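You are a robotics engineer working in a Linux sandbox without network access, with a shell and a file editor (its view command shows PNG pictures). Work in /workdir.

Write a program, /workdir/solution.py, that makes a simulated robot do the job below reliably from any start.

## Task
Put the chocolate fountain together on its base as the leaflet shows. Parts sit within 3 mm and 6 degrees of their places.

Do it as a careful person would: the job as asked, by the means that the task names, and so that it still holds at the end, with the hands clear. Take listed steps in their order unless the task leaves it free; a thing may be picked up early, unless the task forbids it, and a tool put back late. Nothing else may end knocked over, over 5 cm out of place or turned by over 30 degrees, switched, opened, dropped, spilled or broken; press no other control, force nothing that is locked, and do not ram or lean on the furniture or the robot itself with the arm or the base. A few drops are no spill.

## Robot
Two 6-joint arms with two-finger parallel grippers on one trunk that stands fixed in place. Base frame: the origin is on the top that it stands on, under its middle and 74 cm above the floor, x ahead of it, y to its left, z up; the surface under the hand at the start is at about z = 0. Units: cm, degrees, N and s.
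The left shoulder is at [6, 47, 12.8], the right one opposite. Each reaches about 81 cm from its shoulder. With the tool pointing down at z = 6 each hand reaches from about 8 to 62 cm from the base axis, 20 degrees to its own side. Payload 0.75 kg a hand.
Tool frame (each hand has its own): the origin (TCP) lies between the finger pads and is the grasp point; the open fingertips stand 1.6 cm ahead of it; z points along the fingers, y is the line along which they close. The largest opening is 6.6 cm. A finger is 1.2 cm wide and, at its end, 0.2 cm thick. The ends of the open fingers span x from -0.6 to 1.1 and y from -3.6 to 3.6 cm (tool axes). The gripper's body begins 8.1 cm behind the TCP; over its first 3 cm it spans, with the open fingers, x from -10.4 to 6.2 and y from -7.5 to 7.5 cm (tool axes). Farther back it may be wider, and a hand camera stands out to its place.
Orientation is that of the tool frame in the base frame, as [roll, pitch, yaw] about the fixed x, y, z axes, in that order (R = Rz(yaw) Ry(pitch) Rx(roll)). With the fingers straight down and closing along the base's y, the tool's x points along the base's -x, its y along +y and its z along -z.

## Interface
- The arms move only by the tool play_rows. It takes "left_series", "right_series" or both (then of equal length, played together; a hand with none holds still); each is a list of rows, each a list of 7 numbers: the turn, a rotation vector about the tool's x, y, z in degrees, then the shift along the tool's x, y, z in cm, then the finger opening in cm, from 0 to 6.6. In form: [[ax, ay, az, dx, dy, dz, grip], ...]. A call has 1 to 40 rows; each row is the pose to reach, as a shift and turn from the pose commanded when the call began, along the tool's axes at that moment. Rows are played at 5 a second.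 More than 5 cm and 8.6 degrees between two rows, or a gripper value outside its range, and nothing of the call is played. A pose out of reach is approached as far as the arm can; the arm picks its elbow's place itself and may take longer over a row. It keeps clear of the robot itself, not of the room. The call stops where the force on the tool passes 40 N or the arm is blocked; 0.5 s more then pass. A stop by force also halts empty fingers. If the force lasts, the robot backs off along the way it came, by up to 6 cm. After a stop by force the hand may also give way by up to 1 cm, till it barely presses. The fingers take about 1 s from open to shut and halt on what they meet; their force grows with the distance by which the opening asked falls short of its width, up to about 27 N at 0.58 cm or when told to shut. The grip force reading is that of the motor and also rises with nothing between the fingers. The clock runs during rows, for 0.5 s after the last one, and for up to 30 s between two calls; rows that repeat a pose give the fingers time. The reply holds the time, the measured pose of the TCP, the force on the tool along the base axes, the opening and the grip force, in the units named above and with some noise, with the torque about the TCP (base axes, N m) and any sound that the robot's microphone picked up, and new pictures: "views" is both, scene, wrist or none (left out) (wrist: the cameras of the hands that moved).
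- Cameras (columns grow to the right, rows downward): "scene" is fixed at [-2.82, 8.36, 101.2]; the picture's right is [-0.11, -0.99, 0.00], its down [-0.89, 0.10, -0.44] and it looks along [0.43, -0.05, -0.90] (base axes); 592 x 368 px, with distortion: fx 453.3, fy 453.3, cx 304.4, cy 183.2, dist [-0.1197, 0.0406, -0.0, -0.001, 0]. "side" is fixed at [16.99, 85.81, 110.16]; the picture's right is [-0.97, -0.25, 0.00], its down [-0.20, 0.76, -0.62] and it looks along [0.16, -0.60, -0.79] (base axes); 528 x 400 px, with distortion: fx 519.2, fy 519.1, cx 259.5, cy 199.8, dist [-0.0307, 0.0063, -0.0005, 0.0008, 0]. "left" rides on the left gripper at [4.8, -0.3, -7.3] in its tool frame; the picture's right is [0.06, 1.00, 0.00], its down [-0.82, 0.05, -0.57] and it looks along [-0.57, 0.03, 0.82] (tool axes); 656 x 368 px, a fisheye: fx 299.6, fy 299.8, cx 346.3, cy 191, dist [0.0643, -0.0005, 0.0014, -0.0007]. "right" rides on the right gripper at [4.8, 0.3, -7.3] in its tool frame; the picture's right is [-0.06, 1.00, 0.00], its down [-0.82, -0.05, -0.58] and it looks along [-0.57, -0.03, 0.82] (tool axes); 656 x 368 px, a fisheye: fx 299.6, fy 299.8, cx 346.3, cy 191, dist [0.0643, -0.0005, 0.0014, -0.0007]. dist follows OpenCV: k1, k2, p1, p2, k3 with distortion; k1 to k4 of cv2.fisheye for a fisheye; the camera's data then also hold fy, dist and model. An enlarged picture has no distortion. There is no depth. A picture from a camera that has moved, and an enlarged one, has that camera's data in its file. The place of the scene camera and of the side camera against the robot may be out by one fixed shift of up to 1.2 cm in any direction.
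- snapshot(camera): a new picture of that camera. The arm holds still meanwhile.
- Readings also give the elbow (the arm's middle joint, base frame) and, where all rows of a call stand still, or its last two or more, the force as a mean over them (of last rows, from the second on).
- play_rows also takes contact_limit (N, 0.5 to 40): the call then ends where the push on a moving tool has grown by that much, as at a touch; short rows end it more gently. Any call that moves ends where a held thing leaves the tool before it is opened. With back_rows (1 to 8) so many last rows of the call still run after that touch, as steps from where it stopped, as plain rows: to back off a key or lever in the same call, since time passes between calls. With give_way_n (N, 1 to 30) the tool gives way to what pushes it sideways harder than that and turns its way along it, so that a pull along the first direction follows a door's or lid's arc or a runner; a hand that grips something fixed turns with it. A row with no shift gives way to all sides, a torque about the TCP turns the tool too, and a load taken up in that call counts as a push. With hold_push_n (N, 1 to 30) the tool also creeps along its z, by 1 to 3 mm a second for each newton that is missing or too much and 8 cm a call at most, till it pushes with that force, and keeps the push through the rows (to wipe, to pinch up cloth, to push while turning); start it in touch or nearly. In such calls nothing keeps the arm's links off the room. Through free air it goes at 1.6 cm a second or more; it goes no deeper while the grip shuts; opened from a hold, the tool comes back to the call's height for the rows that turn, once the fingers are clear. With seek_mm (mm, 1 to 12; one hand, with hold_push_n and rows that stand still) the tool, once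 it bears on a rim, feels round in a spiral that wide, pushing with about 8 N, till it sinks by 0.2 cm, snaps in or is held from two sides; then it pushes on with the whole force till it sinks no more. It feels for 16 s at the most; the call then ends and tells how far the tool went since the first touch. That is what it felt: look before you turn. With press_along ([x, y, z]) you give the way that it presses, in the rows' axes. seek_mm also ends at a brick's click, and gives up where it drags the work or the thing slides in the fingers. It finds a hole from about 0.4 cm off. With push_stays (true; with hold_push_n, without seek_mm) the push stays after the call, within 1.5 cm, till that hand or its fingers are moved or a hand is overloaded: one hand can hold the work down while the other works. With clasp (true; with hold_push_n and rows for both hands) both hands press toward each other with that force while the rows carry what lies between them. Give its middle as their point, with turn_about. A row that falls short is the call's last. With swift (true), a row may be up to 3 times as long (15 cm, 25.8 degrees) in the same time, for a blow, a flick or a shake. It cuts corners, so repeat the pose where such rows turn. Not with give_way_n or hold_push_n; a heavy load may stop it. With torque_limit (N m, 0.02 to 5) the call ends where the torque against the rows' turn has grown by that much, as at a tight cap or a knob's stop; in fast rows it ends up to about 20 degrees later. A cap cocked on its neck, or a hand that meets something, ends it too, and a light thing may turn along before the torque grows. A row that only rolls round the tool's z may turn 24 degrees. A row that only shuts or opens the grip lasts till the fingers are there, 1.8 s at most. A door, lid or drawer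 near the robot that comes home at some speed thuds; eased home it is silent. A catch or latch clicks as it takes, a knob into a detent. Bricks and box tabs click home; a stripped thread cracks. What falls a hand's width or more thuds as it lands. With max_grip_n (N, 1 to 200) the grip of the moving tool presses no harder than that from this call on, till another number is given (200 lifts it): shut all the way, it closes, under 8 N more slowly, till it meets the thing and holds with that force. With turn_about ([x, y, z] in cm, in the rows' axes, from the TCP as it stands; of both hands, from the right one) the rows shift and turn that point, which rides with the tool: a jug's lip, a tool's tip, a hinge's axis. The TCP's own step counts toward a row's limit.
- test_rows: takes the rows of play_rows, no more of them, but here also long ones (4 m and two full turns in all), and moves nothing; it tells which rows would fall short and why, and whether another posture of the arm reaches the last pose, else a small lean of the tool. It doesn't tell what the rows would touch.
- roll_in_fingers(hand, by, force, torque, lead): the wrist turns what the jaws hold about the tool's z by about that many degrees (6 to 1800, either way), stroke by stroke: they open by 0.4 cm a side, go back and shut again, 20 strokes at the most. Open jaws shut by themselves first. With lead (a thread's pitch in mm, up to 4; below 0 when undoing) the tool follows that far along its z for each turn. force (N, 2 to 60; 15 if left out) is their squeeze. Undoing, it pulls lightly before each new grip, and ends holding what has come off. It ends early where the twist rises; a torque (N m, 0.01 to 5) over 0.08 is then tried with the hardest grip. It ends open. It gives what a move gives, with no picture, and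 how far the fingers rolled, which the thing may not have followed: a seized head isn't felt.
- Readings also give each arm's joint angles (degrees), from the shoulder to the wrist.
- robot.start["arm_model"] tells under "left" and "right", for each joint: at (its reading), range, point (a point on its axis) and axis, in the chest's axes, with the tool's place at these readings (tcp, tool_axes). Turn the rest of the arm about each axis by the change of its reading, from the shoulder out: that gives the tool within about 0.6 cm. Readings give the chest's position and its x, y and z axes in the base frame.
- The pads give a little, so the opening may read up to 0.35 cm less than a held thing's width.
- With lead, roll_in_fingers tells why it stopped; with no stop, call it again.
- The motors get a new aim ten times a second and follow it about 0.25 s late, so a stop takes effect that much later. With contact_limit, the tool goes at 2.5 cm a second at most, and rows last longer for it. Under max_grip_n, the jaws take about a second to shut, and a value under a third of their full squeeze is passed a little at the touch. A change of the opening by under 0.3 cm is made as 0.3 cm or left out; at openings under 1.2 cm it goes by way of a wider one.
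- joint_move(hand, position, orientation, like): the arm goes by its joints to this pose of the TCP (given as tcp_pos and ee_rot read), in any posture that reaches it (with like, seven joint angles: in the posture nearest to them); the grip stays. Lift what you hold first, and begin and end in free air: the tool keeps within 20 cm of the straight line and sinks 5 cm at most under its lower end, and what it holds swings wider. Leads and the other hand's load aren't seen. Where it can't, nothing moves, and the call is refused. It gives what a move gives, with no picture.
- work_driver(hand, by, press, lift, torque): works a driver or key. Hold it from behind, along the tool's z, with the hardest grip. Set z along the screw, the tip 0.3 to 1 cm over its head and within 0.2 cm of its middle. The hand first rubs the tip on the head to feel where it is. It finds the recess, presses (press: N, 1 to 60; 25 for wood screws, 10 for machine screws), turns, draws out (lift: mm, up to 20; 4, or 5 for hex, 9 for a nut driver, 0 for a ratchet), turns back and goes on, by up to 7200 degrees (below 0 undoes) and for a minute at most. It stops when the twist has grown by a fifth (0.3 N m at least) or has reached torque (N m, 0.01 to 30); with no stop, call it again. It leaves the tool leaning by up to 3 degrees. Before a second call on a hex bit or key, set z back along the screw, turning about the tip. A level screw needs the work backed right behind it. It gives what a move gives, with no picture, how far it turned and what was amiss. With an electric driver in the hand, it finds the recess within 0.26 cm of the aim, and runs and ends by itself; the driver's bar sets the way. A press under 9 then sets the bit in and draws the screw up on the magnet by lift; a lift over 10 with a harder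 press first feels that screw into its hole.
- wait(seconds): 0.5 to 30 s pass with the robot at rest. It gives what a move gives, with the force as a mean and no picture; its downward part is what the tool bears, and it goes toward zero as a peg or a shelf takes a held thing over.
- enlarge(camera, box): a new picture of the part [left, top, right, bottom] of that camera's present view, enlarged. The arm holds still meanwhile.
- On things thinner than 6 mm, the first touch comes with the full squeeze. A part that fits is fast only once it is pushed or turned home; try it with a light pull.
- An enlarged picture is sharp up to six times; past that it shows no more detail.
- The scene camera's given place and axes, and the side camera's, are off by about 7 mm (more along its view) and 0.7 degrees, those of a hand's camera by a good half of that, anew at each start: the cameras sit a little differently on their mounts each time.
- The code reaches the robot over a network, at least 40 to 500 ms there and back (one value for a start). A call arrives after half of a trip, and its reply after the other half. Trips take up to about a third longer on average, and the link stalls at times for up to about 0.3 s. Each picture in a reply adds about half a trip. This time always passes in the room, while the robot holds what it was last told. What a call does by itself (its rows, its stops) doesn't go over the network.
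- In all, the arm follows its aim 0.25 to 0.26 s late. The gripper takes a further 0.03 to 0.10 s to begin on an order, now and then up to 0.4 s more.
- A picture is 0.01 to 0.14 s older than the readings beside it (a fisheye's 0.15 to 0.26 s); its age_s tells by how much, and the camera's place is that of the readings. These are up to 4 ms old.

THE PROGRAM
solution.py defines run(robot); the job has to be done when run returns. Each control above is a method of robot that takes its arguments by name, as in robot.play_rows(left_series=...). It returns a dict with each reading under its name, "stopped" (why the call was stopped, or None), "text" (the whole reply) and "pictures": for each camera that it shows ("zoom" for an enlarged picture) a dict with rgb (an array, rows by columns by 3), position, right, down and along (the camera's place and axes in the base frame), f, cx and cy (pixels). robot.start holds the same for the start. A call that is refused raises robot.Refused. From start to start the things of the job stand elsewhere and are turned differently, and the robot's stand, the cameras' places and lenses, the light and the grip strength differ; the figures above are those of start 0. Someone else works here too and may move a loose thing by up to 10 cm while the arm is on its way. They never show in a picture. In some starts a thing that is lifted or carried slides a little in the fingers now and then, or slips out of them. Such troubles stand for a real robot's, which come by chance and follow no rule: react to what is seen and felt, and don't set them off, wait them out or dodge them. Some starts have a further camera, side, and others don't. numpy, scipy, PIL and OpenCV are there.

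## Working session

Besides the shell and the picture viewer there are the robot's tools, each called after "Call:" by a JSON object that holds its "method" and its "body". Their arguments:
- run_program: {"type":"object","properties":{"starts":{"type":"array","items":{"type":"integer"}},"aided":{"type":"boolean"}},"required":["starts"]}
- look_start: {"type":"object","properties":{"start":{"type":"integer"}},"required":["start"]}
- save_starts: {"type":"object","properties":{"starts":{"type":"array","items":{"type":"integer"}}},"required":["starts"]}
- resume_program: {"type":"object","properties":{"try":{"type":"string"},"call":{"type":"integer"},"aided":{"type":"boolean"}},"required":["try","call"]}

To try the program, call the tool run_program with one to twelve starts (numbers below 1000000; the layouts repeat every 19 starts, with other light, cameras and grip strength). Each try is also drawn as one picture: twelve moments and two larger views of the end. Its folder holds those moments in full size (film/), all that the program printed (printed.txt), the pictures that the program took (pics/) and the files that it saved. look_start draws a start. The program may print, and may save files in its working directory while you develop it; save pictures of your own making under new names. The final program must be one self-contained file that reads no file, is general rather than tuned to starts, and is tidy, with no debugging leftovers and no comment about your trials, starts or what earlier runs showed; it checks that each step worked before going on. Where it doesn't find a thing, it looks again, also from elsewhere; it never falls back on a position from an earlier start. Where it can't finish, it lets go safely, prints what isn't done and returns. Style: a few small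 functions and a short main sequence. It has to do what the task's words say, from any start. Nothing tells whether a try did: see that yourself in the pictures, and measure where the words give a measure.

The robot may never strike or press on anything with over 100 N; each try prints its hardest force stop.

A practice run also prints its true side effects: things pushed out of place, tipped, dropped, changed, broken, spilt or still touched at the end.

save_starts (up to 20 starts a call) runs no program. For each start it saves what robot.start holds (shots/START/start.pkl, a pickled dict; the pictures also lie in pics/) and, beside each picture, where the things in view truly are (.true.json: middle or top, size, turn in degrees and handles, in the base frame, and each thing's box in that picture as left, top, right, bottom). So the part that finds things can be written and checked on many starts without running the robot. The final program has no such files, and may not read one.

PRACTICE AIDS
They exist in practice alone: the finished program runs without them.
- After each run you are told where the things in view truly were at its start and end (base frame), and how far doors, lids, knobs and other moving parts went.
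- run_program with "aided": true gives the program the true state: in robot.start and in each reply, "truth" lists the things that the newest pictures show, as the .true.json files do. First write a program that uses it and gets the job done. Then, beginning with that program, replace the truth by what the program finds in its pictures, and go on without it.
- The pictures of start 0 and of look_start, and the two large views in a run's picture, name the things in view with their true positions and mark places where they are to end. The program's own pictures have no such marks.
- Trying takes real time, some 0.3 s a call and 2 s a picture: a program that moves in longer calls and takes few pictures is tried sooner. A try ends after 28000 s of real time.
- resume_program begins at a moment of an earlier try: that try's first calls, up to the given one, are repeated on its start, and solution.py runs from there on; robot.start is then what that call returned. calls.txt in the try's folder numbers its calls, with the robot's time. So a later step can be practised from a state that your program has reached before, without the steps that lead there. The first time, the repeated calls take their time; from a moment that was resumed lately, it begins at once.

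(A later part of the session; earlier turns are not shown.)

Call:
{"method": "run_program", "body": {"starts": [76,77,78,79,80,105]}}

```text
start 76: the program ran to its end; ended at 707 s after 521 calls; force stops 0; side effects: none; picture: runs/028_start76/film.png
truly, at the start (base frame, cm): chocolate fountain base middle [37.4, 8.8, 4.9], turned -88.0 degrees; fountain auger middle [41.7, 24.0, 8.9], turned -88.0 degrees; fountain tube middle [50.8, -4.0, 8.5], turned 89.0 degrees; large fountain tier middle [24.7, 28.8, 2.6], turned 11.0 degrees; medium fountain tier middle [30.6, -25.4, 2.6], turned -175.0 degrees; small fountain tier middle [49.5, -24.7, 2.6], turned 162.0 degrees; auger guide middle [46.7, 29.8, 1.9], turned -135.0 degrees; fountain crown middle [22.2, -3.2, 2.3], turned 143.0 degrees; blue parts board middle [36.4, 8.8, 1.2], turned -88.0 degrees; fountain leaflet middle [67.4, 20.9, 28.6], turned -97.0 degrees; waffle iron cord middle [68.0, -27.0, 16.9]; waffle iron lid middle [72.0, -9.9, 24.2], turned to -0.0 degrees (shut 0.0, open 100.0); waffle iron middle [72.0, -11.6, 18.9], turned 180.0 degrees; waffle iron plug middle [69.0, -32.3, 24.3], turned 180.0 degrees; soups book middle [59.7, -26.4, -4.2], turned 0.0 degrees; bread at home book middle [65.6, -26.6, -3.5], turned 0.0 degrees
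truly, at the end (base frame, cm): chocolate fountain base middle [37.4, 8.8, 4.9], turned -88.0 degrees; fountain auger middle [37.3, 8.8, 13.9], turned -87.0 degrees; fountain tube middle [37.4, 8.8, 13.5], turned 121.0 degrees; large fountain tier middle [37.4, 8.8, 11.7], turned 9.0 degrees; medium fountain tier middle [37.4, 8.8, 14.9], turned 169.0 degrees; small fountain tier middle [37.4, 8.8, 18.1], turned -139.0 degrees; auger guide middle [37.4, 8.8, 21.3], turned 168.0 degrees; fountain crown middle [37.4, 8.9, 21.4], turned -144.0 degrees
truly, parts that move: waffle iron lid turns from 0 (shut) to 100 (open) degrees: -0 at the start, -0 to -0 on the way, -0 at the end; waffle iron dial turns from 0 (shut) to 90 (open) degrees: 0 at the start, 0 to 0 on the way, 0 at the end; top baking drawer slides from 0 (shut) to 392 (open) mm: 0 at the start, 0 to 0 on the way, 0 at the end
The fountain is assembled.

start 77: the program ran to its end; ended at 884 s after 694 calls; force stops 0; side effects: none; picture: runs/028_start77/film.png
truly, at the start (base frame, cm): chocolate fountain base middle [31.1, 10.5, 4.9], turned 91.0 degrees; fountain auger middle [42.6, 23.9, 8.9], turned -90.0 degrees; fountain tube middle [45.8, 3.7, 8.5], turned -176.0 degrees; large fountain tier middle [40.5, 38.8, 2.6], turned 25.0 degrees; medium fountain tier middle [29.4, -25.4, 2.6], turned 79.0 degrees; small fountain tier middle [43.5, -17.1, 2.6], turned 90.0 degrees; auger guide middle [34.6, 26.5, 1.9], turned 21.0 degrees; fountain crown middle [26.9, -6.9, 2.8], turned -105.0 degrees; blue parts board middle [36.5, 8.9, 1.2], turned -90.0 degrees; waffle iron lid middle [72.0, -9.9, 24.2], turned to -0.0 degrees (shut 0.0, open 100.0); waffle iron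 middle [72.0, -11.6, 18.9], turned 180.0 degrees; fountain leaflet middle [67.3, 20.2, 28.6], turned -86.0 degrees; waffle iron cord middle [68.0, -27.0, 16.9]; waffle iron plug middle [69.0, -32.3, 24.3], turned 180.0 degrees; waffle iron dial middle [77.8, -1.3, 18.9], turned to 0.0 degrees (shut 0.0, open 90.0)
truly, at the end (base frame, cm): chocolate fountain base middle [31.1, 10.5, 4.9], turned 91.0 degrees; fountain auger middle [31.1, 10.4, 13.9], turned -90.0 degrees; fountain tube middle [31.1, 10.4, 13.5], turned -148.0 degrees; large fountain tier middle [31.1, 10.5, 11.7], turned 12.0 degrees; medium fountain tier middle [31.1, 10.4, 14.9], turned 125.0 degrees; small fountain tier middle [31.1, 10.4, 18.1], turned 155.0 degrees; auger guide middle [31.1, 10.4, 21.3], turned 21.0 degrees; fountain crown middle [31.2, 10.4, 21.4], turned -106.0 degrees
truly, parts that move: waffle iron lid turns from 0 (shut) to 100 (open) degrees: -0 at the start, -0 to -0 on the way, -0 at the end; waffle iron dial turns from 0 (shut) to 90 (open) degrees: 0 at the start, 0 to 0 on the way, 0 at the end; top baking drawer slides from 0 (shut) to 392 (open) mm: 0 at the start, 0 to 0 on the way, 0 at the end
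Trouble with the tube: it is not where it was seen.
Trouble with the crown: it is not where it was seen.
The fountain is assembled.

start 78: the program ran to its end; ended at 761 s after 561 calls; force stops 0; side effects: none; picture: runs/028_start78/film.png
truly, at the start (base frame, cm): chocolate fountain base middle [34.5, 9.9, 4.9], turned -88.0 degrees; fountain auger middle [39.0, 25.0, 8.9], turned -88.0 degrees; fountain tube middle [41.6, -5.7, 8.5], turned 105.0 degrees; large fountain tier middle [40.5, 37.0, 2.6], turned -15.0 degrees; medium fountain tier middle [28.8, -18.3, 2.6], turned -88.0 degrees; small fountain tier middle [46.2, -23.1, 2.6], turned -22.0 degrees; auger guide middle [33.3, 23.3, 1.9], turned -120.0 degrees; fountain crown middle [22.8, 25.9, 2.8], turned 27.0 degrees; blue parts board middle [33.5, 9.8, 1.2], turned -88.0 degrees; fountain leaflet middle [67.2, 19.4, 28.6], turned -84.0 degrees; waffle iron lid middle [72.0, -9.9, 24.2], turned to -0.0 degrees (shut 0.0, open 100.0); waffle iron middle [72.0, -11.6, 18.9], turned 180.0 degrees; waffle iron cord middle [68.0, -27.0, 16.9]; waffle iron plug middle [69.0, -32.3, 24.3], turned 180.0 degrees; waffle iron dial middle [77.8, -1.3, 18.9], turned to 0.0 degrees (shut 0.0, open 90.0)
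truly, at the end (base frame, cm): chocolate fountain base middle [34.5, 9.9, 4.9], turned -88.0 degrees; fountain auger middle [34.4, 9.9, 13.9], turned -88.0 degrees; fountain tube middle [34.5, 9.8, 13.5], turned 106.0 degrees; large fountain tier middle [34.5, 9.8, 11.7], turned -30.0 degrees; medium fountain tier middle [34.5, 9.8, 14.9], turned -87.0 degrees; small fountain tier middle [34.5, 9.8, 18.1], turned 51.0 degrees; auger guide middle [34.5, 9.8, 21.3], turned -113.0 degrees; fountain crown middle [34.5, 9.8, 21.4], turned 27.0 degrees
truly, parts that move: waffle iron lid turns from 0 (shut) to 100 (open) degrees: -0 at the start, -0 to -0 on the way, -0 at the end; waffle iron dial turns from 0 (shut) to 90 (open) degrees: 0 at the start, 0 to 0 on the way, 0 at the end; top baking drawer slides from 0 (shut) to 392 (open) mm: 0 at the start, 0 to 0 on the way, 0 at the end
Trouble with the medium: it slipped out of the fingers.
The fountain is assembled.

start 79: the program ran to its end; ended at 742 s after 522 calls; force stops 0; side effects: none; picture: runs/028_start79/film.png
truly, at the start (base frame, cm): chocolate fountain base middle [37.4, 6.4, 4.9], turned -91.0 degrees; fountain auger middle [42.5, 21.4, 8.9], turned -91.0 degrees; fountain tube middle [50.6, 21.5, 8.4], turned 172.0 degrees; large fountain tier middle [30.0, 43.1, 2.6], turned -110.0 degrees; medium fountain tier middle [29.5, -30.0, 2.6], turned 65.0 degrees; small fountain tier middle [43.1, -31.2, 2.6], turned 69.0 degrees; auger guide middle [32.4, 23.9, 1.9], turned -177.0 degrees; fountain crown middle [30.7, -8.5, 2.8], turned -91.0 degrees; blue parts board middle [36.4, 6.4, 1.2], turned -91.0 degrees; fountain leaflet middle [65.8, 22.3, 28.6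], turned -83.0 degrees; waffle iron cord middle [68.0, -27.0, 16.9]; waffle iron lid middle [72.0, -9.9, 24.2], turned to -0.0 degrees (shut 0.0, open 100.0); waffle iron middle [72.0, -11.6, 18.9], turned 180.0 degrees; waffle iron plug middle [69.0, -32.3, 24.3], turned 180.0 degrees
truly, at the end (base frame, cm): chocolate fountain base middle [37.4, 6.4, 4.9], turned -91.0 degrees; fountain auger middle [37.4, 6.4, 13.9], turned -91.0 degrees; fountain tube middle [37.4, 6.4, 13.5], turned 155.0 degrees; large fountain tier middle [37.5, 6.4, 11.7], turned -127.0 degrees; medium fountain tier middle [37.5, 6.4, 14.9], turned 124.0 degrees; small fountain tier middle [37.4, 6.4, 18.1], turned 145.0 degrees; auger guide middle [37.4, 6.4, 21.3], turned -161.0 degrees; fountain crown middle [37.5, 6.4, 21.4], turned -93.0 degrees
truly, parts that move: waffle iron lid turns from 0 (shut) to 100 (open) degrees: -0 at the start, -0 to -0 on the way, -0 at the end; top baking drawer slides from 0 (shut) to 392 (open) mm: 0 at the start, 0 to 0 on the way, 0 at the end; second baking drawer slides from 0 (shut) to 392 (open) mm: 0 at the start, 0 to 0 on the way, 0 at the end; waffle iron dial turns from 0 (shut) to 90 (open) degrees: 0 at the start, 0 to 0 on the way, 0 at the end
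The fountain is assembled.

start 80: the program ran to its end; ended at 821 s after 594 calls; force stops 0; side effects: none; picture: runs/028_start80/film.png
truly, at the start (base frame, cm): chocolate fountain base middle [36.6, 4.5, 4.9], turned -93.0 degrees; fountain auger middle [42.4, 19.2, 8.9], turned -93.0 degrees; fountain tube middle [41.6, -16.1, 8.5], turned 156.0 degrees; large fountain tier middle [22.5, 25.6, 2.4], turned -16.0 degrees; medium fountain tier middle [28.7, -23.1, 2.6], turned -93.0 degrees; small fountain tier middle [41.4, -28.9, 2.6], turned 143.0 degrees; auger guide middle [36.5, 22.3, 1.9], turned -177.0 degrees; fountain crown middle [26.0, -10.5, 2.8], turned 108.0 degrees; blue parts board middle [35.6, 4.6, 1.2], turned -93.0 degrees; fountain leaflet middle [66.8, 16.4, 28.6], turned -98.0 degrees; waffle iron lid middle [72.0, -14.9, 24.2], turned to -0.0 degrees (shut 0.0, open 100.0); waffle iron middle [72.0, -16.6, 18.9], turned 180.0 degrees; waffle iron cord middle [68.0, -32.0, 16.9]; waffle iron plug middle [69.0, -37.3, 24.3], turned 180.0 degrees
truly, at the end (base frame, cm): chocolate fountain base middle [36.7, 4.5, 4.9], turned -93.0 degrees; fountain auger middle [36.6, 4.5, 13.9], turned -93.0 degrees; fountain tube middle [36.7, 4.5, 13.5], turned -10.0 degrees; large fountain tier middle [36.7, 4.5, 11.7], turned 0.0 degrees; medium fountain tier middle [36.7, 4.5, 14.9], turned -44.0 degrees; small fountain tier middle [36.7, 4.5, 18.1], turned -135.0 degrees; auger guide middle [36.7, 4.5, 21.3], turned -163.0 degrees; fountain crown middle [36.7, 4.5, 21.4], turned 137.0 degrees
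truly, parts that move: waffle iron lid turns from 0 (shut) to 100 (open) degrees: -0 at the start, -0 to -0 on the way, -0 at the end; top baking drawer slides from 0 (shut) to 392 (open) mm: 0 at the start, 0 to 0 on the way, 0 at the end; waffle iron dial turns from 0 (shut) to 90 (open) degrees: 0 at the start, 0 to 0 on the way, 0 at the end
Trouble with the tube: it slipped out of the fingers.
The fountain is assembled.

start 105: the program ran to its end; ended at 865 s after 630 calls; force stops 0; side effects: none; picture: runs/028_start105/film.png
truly, at the start (base frame, cm): chocolate fountain base middle [37.5, 7.7, 4.9], turned -90.0 degrees; fountain auger middle [42.6, 22.7, 8.9], turned -90.0 degrees; fountain tube middle [44.0, -13.4, 8.5], turned -53.0 degrees; large fountain tier middle [28.0, 38.8, 2.6], turned -114.0 degrees; medium fountain tier middle [29.6, -22.9, 2.6], turned -73.0 degrees; small fountain tier middle [41.5, -27.0, 2.6], turned -90.0 degrees; auger guide middle [50.7, 8.5, 1.4], turned -81.0 degrees; fountain crown middle [21.7, -6.6, 2.3], turned -124.0 degrees; blue parts board middle [36.5, 7.7, 1.2], turned -90.0 degrees; fountain leaflet middle [64.6, 23.5, 28.6], turned -85.0 degrees; waffle iron cord middle [68.0, -27.0, 16.9]; waffle iron plug middle [69.0, -32.3, 24.3], turned 180.0 degrees; soups book middle [59.7, -26.4, -4.2], turned 0.0 degrees; waffle iron lid middle [72.0, -9.9, 24.2], turned to -0.0 degrees (shut 0.0, open 100.0); waffle iron middle [72.0, -11.6, 18.9], turned 180.0 degrees; bread at home book middle [65.6, -26.6, -3.5], turned 0.0 degrees
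truly, at the end (base frame, cm): chocolate fountain base middle [36.3, 7.3, 4.9], turned -89.0 degrees; fountain auger middle [36.3, 7.3, 13.9], turned -179.0 degrees; fountain tube middle [36.3, 7.3, 13.5], turned -36.0 degrees; large fountain tier middle [36.3, 7.2, 11.7], turned -146.0 degrees; medium fountain tier middle [36.3, 7.3, 14.9], turned -24.0 degrees; small fountain tier middle [36.3, 7.3, 18.1], turned -15.0 degrees; auger guide middle [36.3, 7.3, 21.3], turned -97.0 degrees; fountain crown middle [36.3, 7.3, 21.4], turned -129.0 degrees
truly, parts that move: waffle iron lid turns from 0 (shut) to 100 (open) degrees: -0 at the start, -0 to -0 on the way, -0 at the end; waffle iron dial turns from 0 (shut) to 90 (open) degrees: 0 at the start, 0 to 0 on the way, 0 at the end; top baking drawer slides from 0 (shut) to 392 (open) mm: 0 at the start, 0 to 0 on the way, 0 at the end
Trouble with the large: it slipped out of the fingers.
Trouble with the crown: it slipped out of the fingers.
The fountain is assembled.
```

View /workdir/runs/028_start105/film.png

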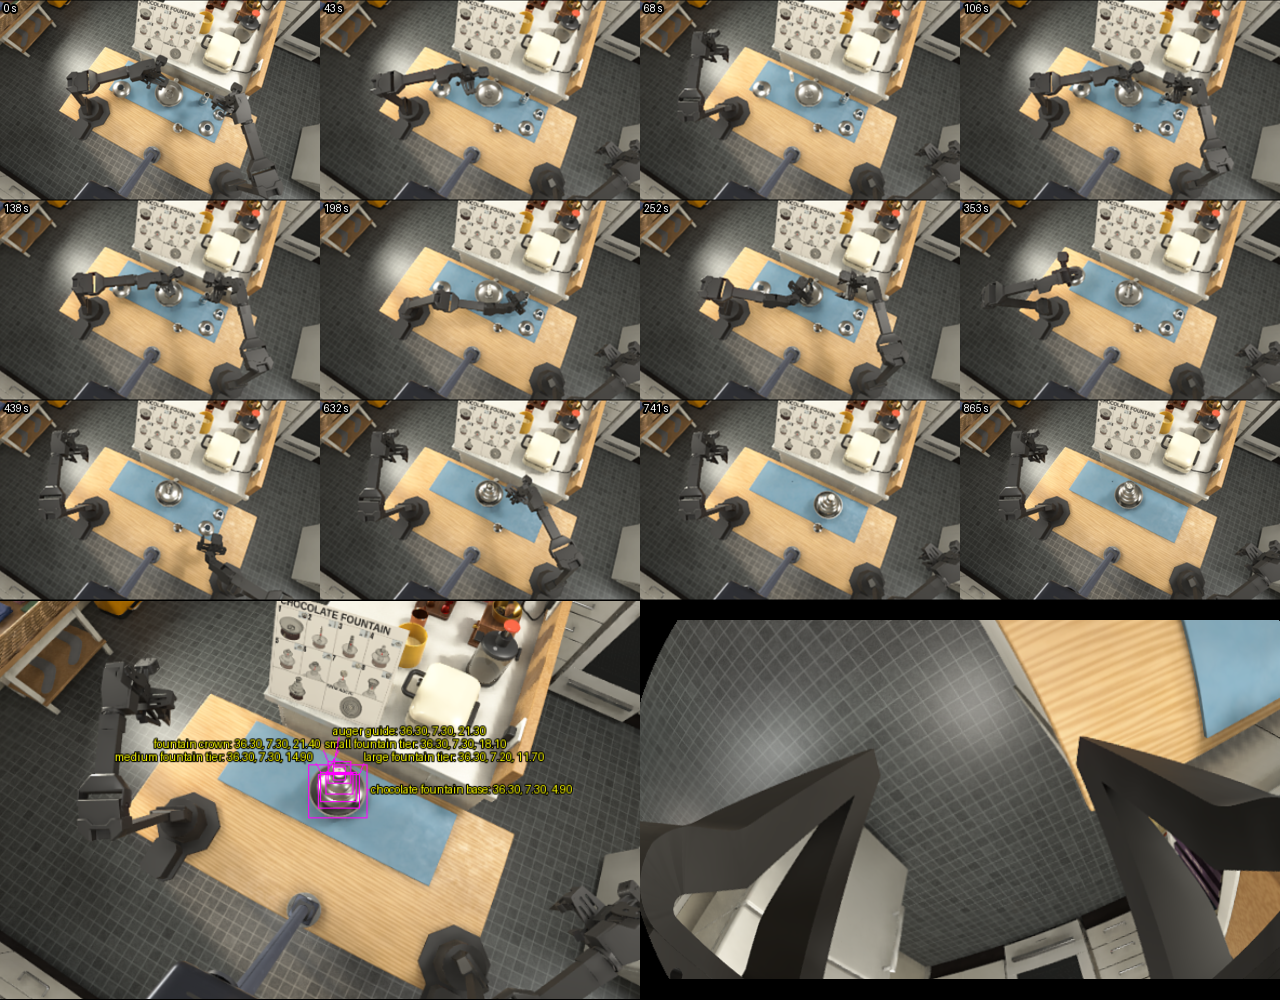

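View /workdir/runs/028_start80/film.png

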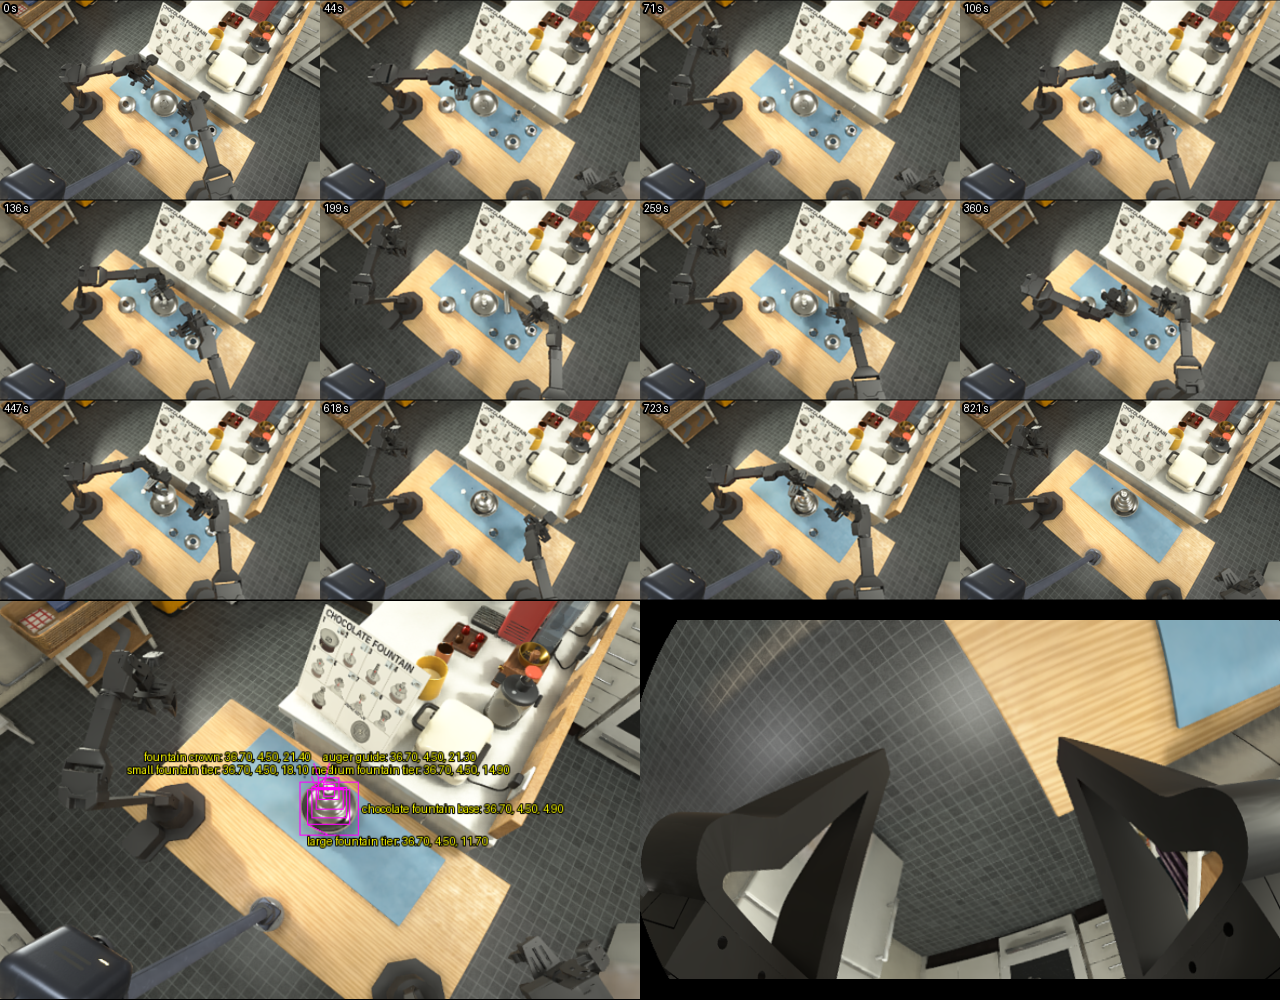

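```bash
cd /workdir && ls runs/028_start80 && cat runs/028_start80/printed.txt
```

```text
calls.txt
film
film.png
pics
printed.txt
solution.py
Trouble with the tube: it slipped out of the fingers.
The fountain is assembled.
```

```bash
cd /workdir && md5sum solution.py runs/027_start70/solution.py runs/028_start105/solution.py && python3 -m py_compile solution.py && echo compiled && grep -nE "^(import|from) " solution.py; echo "--- suspicious"; grep -nEi "truth|open\(|pickle|\.json|imwrite|imread|np\.(load|save)|debug|trial|start [0-9]|run [0-9]|layout|TODO|sleep" solution.py; echo "--- prints"; grep -n "print(" solution.py; echo "--- tail"; tail -75 solution.py; echo "--- troubles"; grep -H Trouble runs/027_*/printed.txt runs/028_*/printed.txt
```

```text
52a9008e117dd57e284f51f64b729204  solution.py
52a9008e117dd57e284f51f64b729204  runs/027_start70/solution.py
52a9008e117dd57e284f51f64b729204  runs/028_start105/solution.py
compiled
7:from collections import namedtuple
8:from contextlib import suppress
9:from itertools import product
11:import cv2
12:import numpy as np
13:from scipy.linalg import block_diag
14:from scipy.ndimage import gaussian_filter1d
15:from scipy.spatial import ConvexHull
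16:from scipy.spatial.distance import cdist
17:from scipy.spatial.transform import Rotation
--- suspicious
292:    """Pull some trial steps of the pose onto the edges; gives the best, its information and its hits."""
319:        trials = np.r_[np.zeros((1, 6)), chance.multivariate_normal(np.zeros(6), cloud, tries, method="eigh")]
321:                                        offset(believed, T), trials, blurs)
976:        trials = [frame @ shifted(T, cell) for T in poses for cell in cells]
977:        best = peaks(picture, shape, trials, frame[:3, :2].T, slack / count, max(slack / 30, 0.12), others[-1:])
--- prints
1509:            print(f"Trouble with the {name}: {trouble}.")
1522:        print("The base is not back where it stood.")
1534:    print("Not put on: " + ", ".join(unmounted(rig)) if unmounted(rig) else "The fountain is assembled.")
--- tail
        with suppress(Trouble):
            confirm(rig, hand, name)
            if keep:
                return
        set_down(rig, name)
        return
    if hand:
        rig.forget(name)
    for hand in HANDS:
        if rig.grip[hand] == 0 and not rig.held(hand):
            let_go(rig, hand, opening(name))


def empty_hands(rig, but=None):
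    for name in PARTS:
        if rig.holder(name) and name != but:
            set_down(rig, name)


def advance(rig, name):
    """Take the next steps with a part: find and take it, then put it on, or set it down for a better grasp."""
    empty_hands(rig, but=name)
    if not rig.holder(name):
        take_stock(rig, name)
        if seated(rig, name):
            return
        pick(rig, name)
    if Placing(rig, name).possible:
        place(rig, name)
    else:
        set_down(rig, name)


def unmounted(rig):
    return [name for name in PARTS if name not in rig.fast]


def assemble(rig):
    """Put the parts on in their order, starting over with a part after a trouble."""
    attempts = dict.fromkeys(PARTS, 0)
    while unmounted(rig) and max(attempts.values()) < 14:
        name = unmounted(rig)[0]
        attempts[name] += 1
        try:
            advance(rig, name)
            if seated(rig, name):
                rig.fast.add(name)
                attempts[name] = 0
        except Trouble as trouble:
            print(f"Trouble with the {name}: {trouble}.")
            with suppress(Trouble):
                recover(rig, name, keep=attempts[name] % 3)


def tidy_up(rig):
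    """Leave nothing in the hands, the base where it stood and the hands clear."""
    for _ in range(3):
        with suppress(Trouble):
            empty_hands(rig)
            if np.linalg.norm(rig.slid) > 3:
                slide_base(rig, -rig.slid)
    if np.linalg.norm(rig.slid) > 4:
        print("The base is not back where it stood.")
    for hand in HANDS:
        with suppress(Trouble):
            park(rig, hand)


def run(robot):
    rig = Rig(robot)
    for hand in HANDS:
        rig.see(hand, dict(robot.start["pictures"][hand]), hand, least=0.7)
    assemble(rig)
    tidy_up(rig)
    print("Not put on: " + ", ".join(unmounted(rig)) if unmounted(rig) else "The fountain is assembled.")
--- troubles
runs/027_start70/printed.txt:Trouble with the small: it is not where it was seen.
runs/027_start71/printed.txt:Trouble with the medium: it slipped out of the fingers.
runs/027_start72/printed.txt:Trouble with the crown: it slipped out of the fingers.
runs/027_start73/printed.txt:Trouble with the guide: it is not where it was seen.
runs/027_start74/printed.txt:Trouble with the small: it slipped out of the fingers.
runs/028_start105/printed.txt:Trouble with the large: it slipped out of the fingers.
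runs/028_start105/printed.txt:Trouble with the crown: it slipped out of the fingers.
runs/028_start77/printed.txt:Trouble with the tube: it is not where it was seen.
runs/028_start77/printed.txt:Trouble with the crown: it is not where it was seen.
runs/028_start78/printed.txt:Trouble with the medium: it slipped out of the fingers.
runs/028_start80/printed.txt:Trouble with the tube: it slipped out of the fingers.
```

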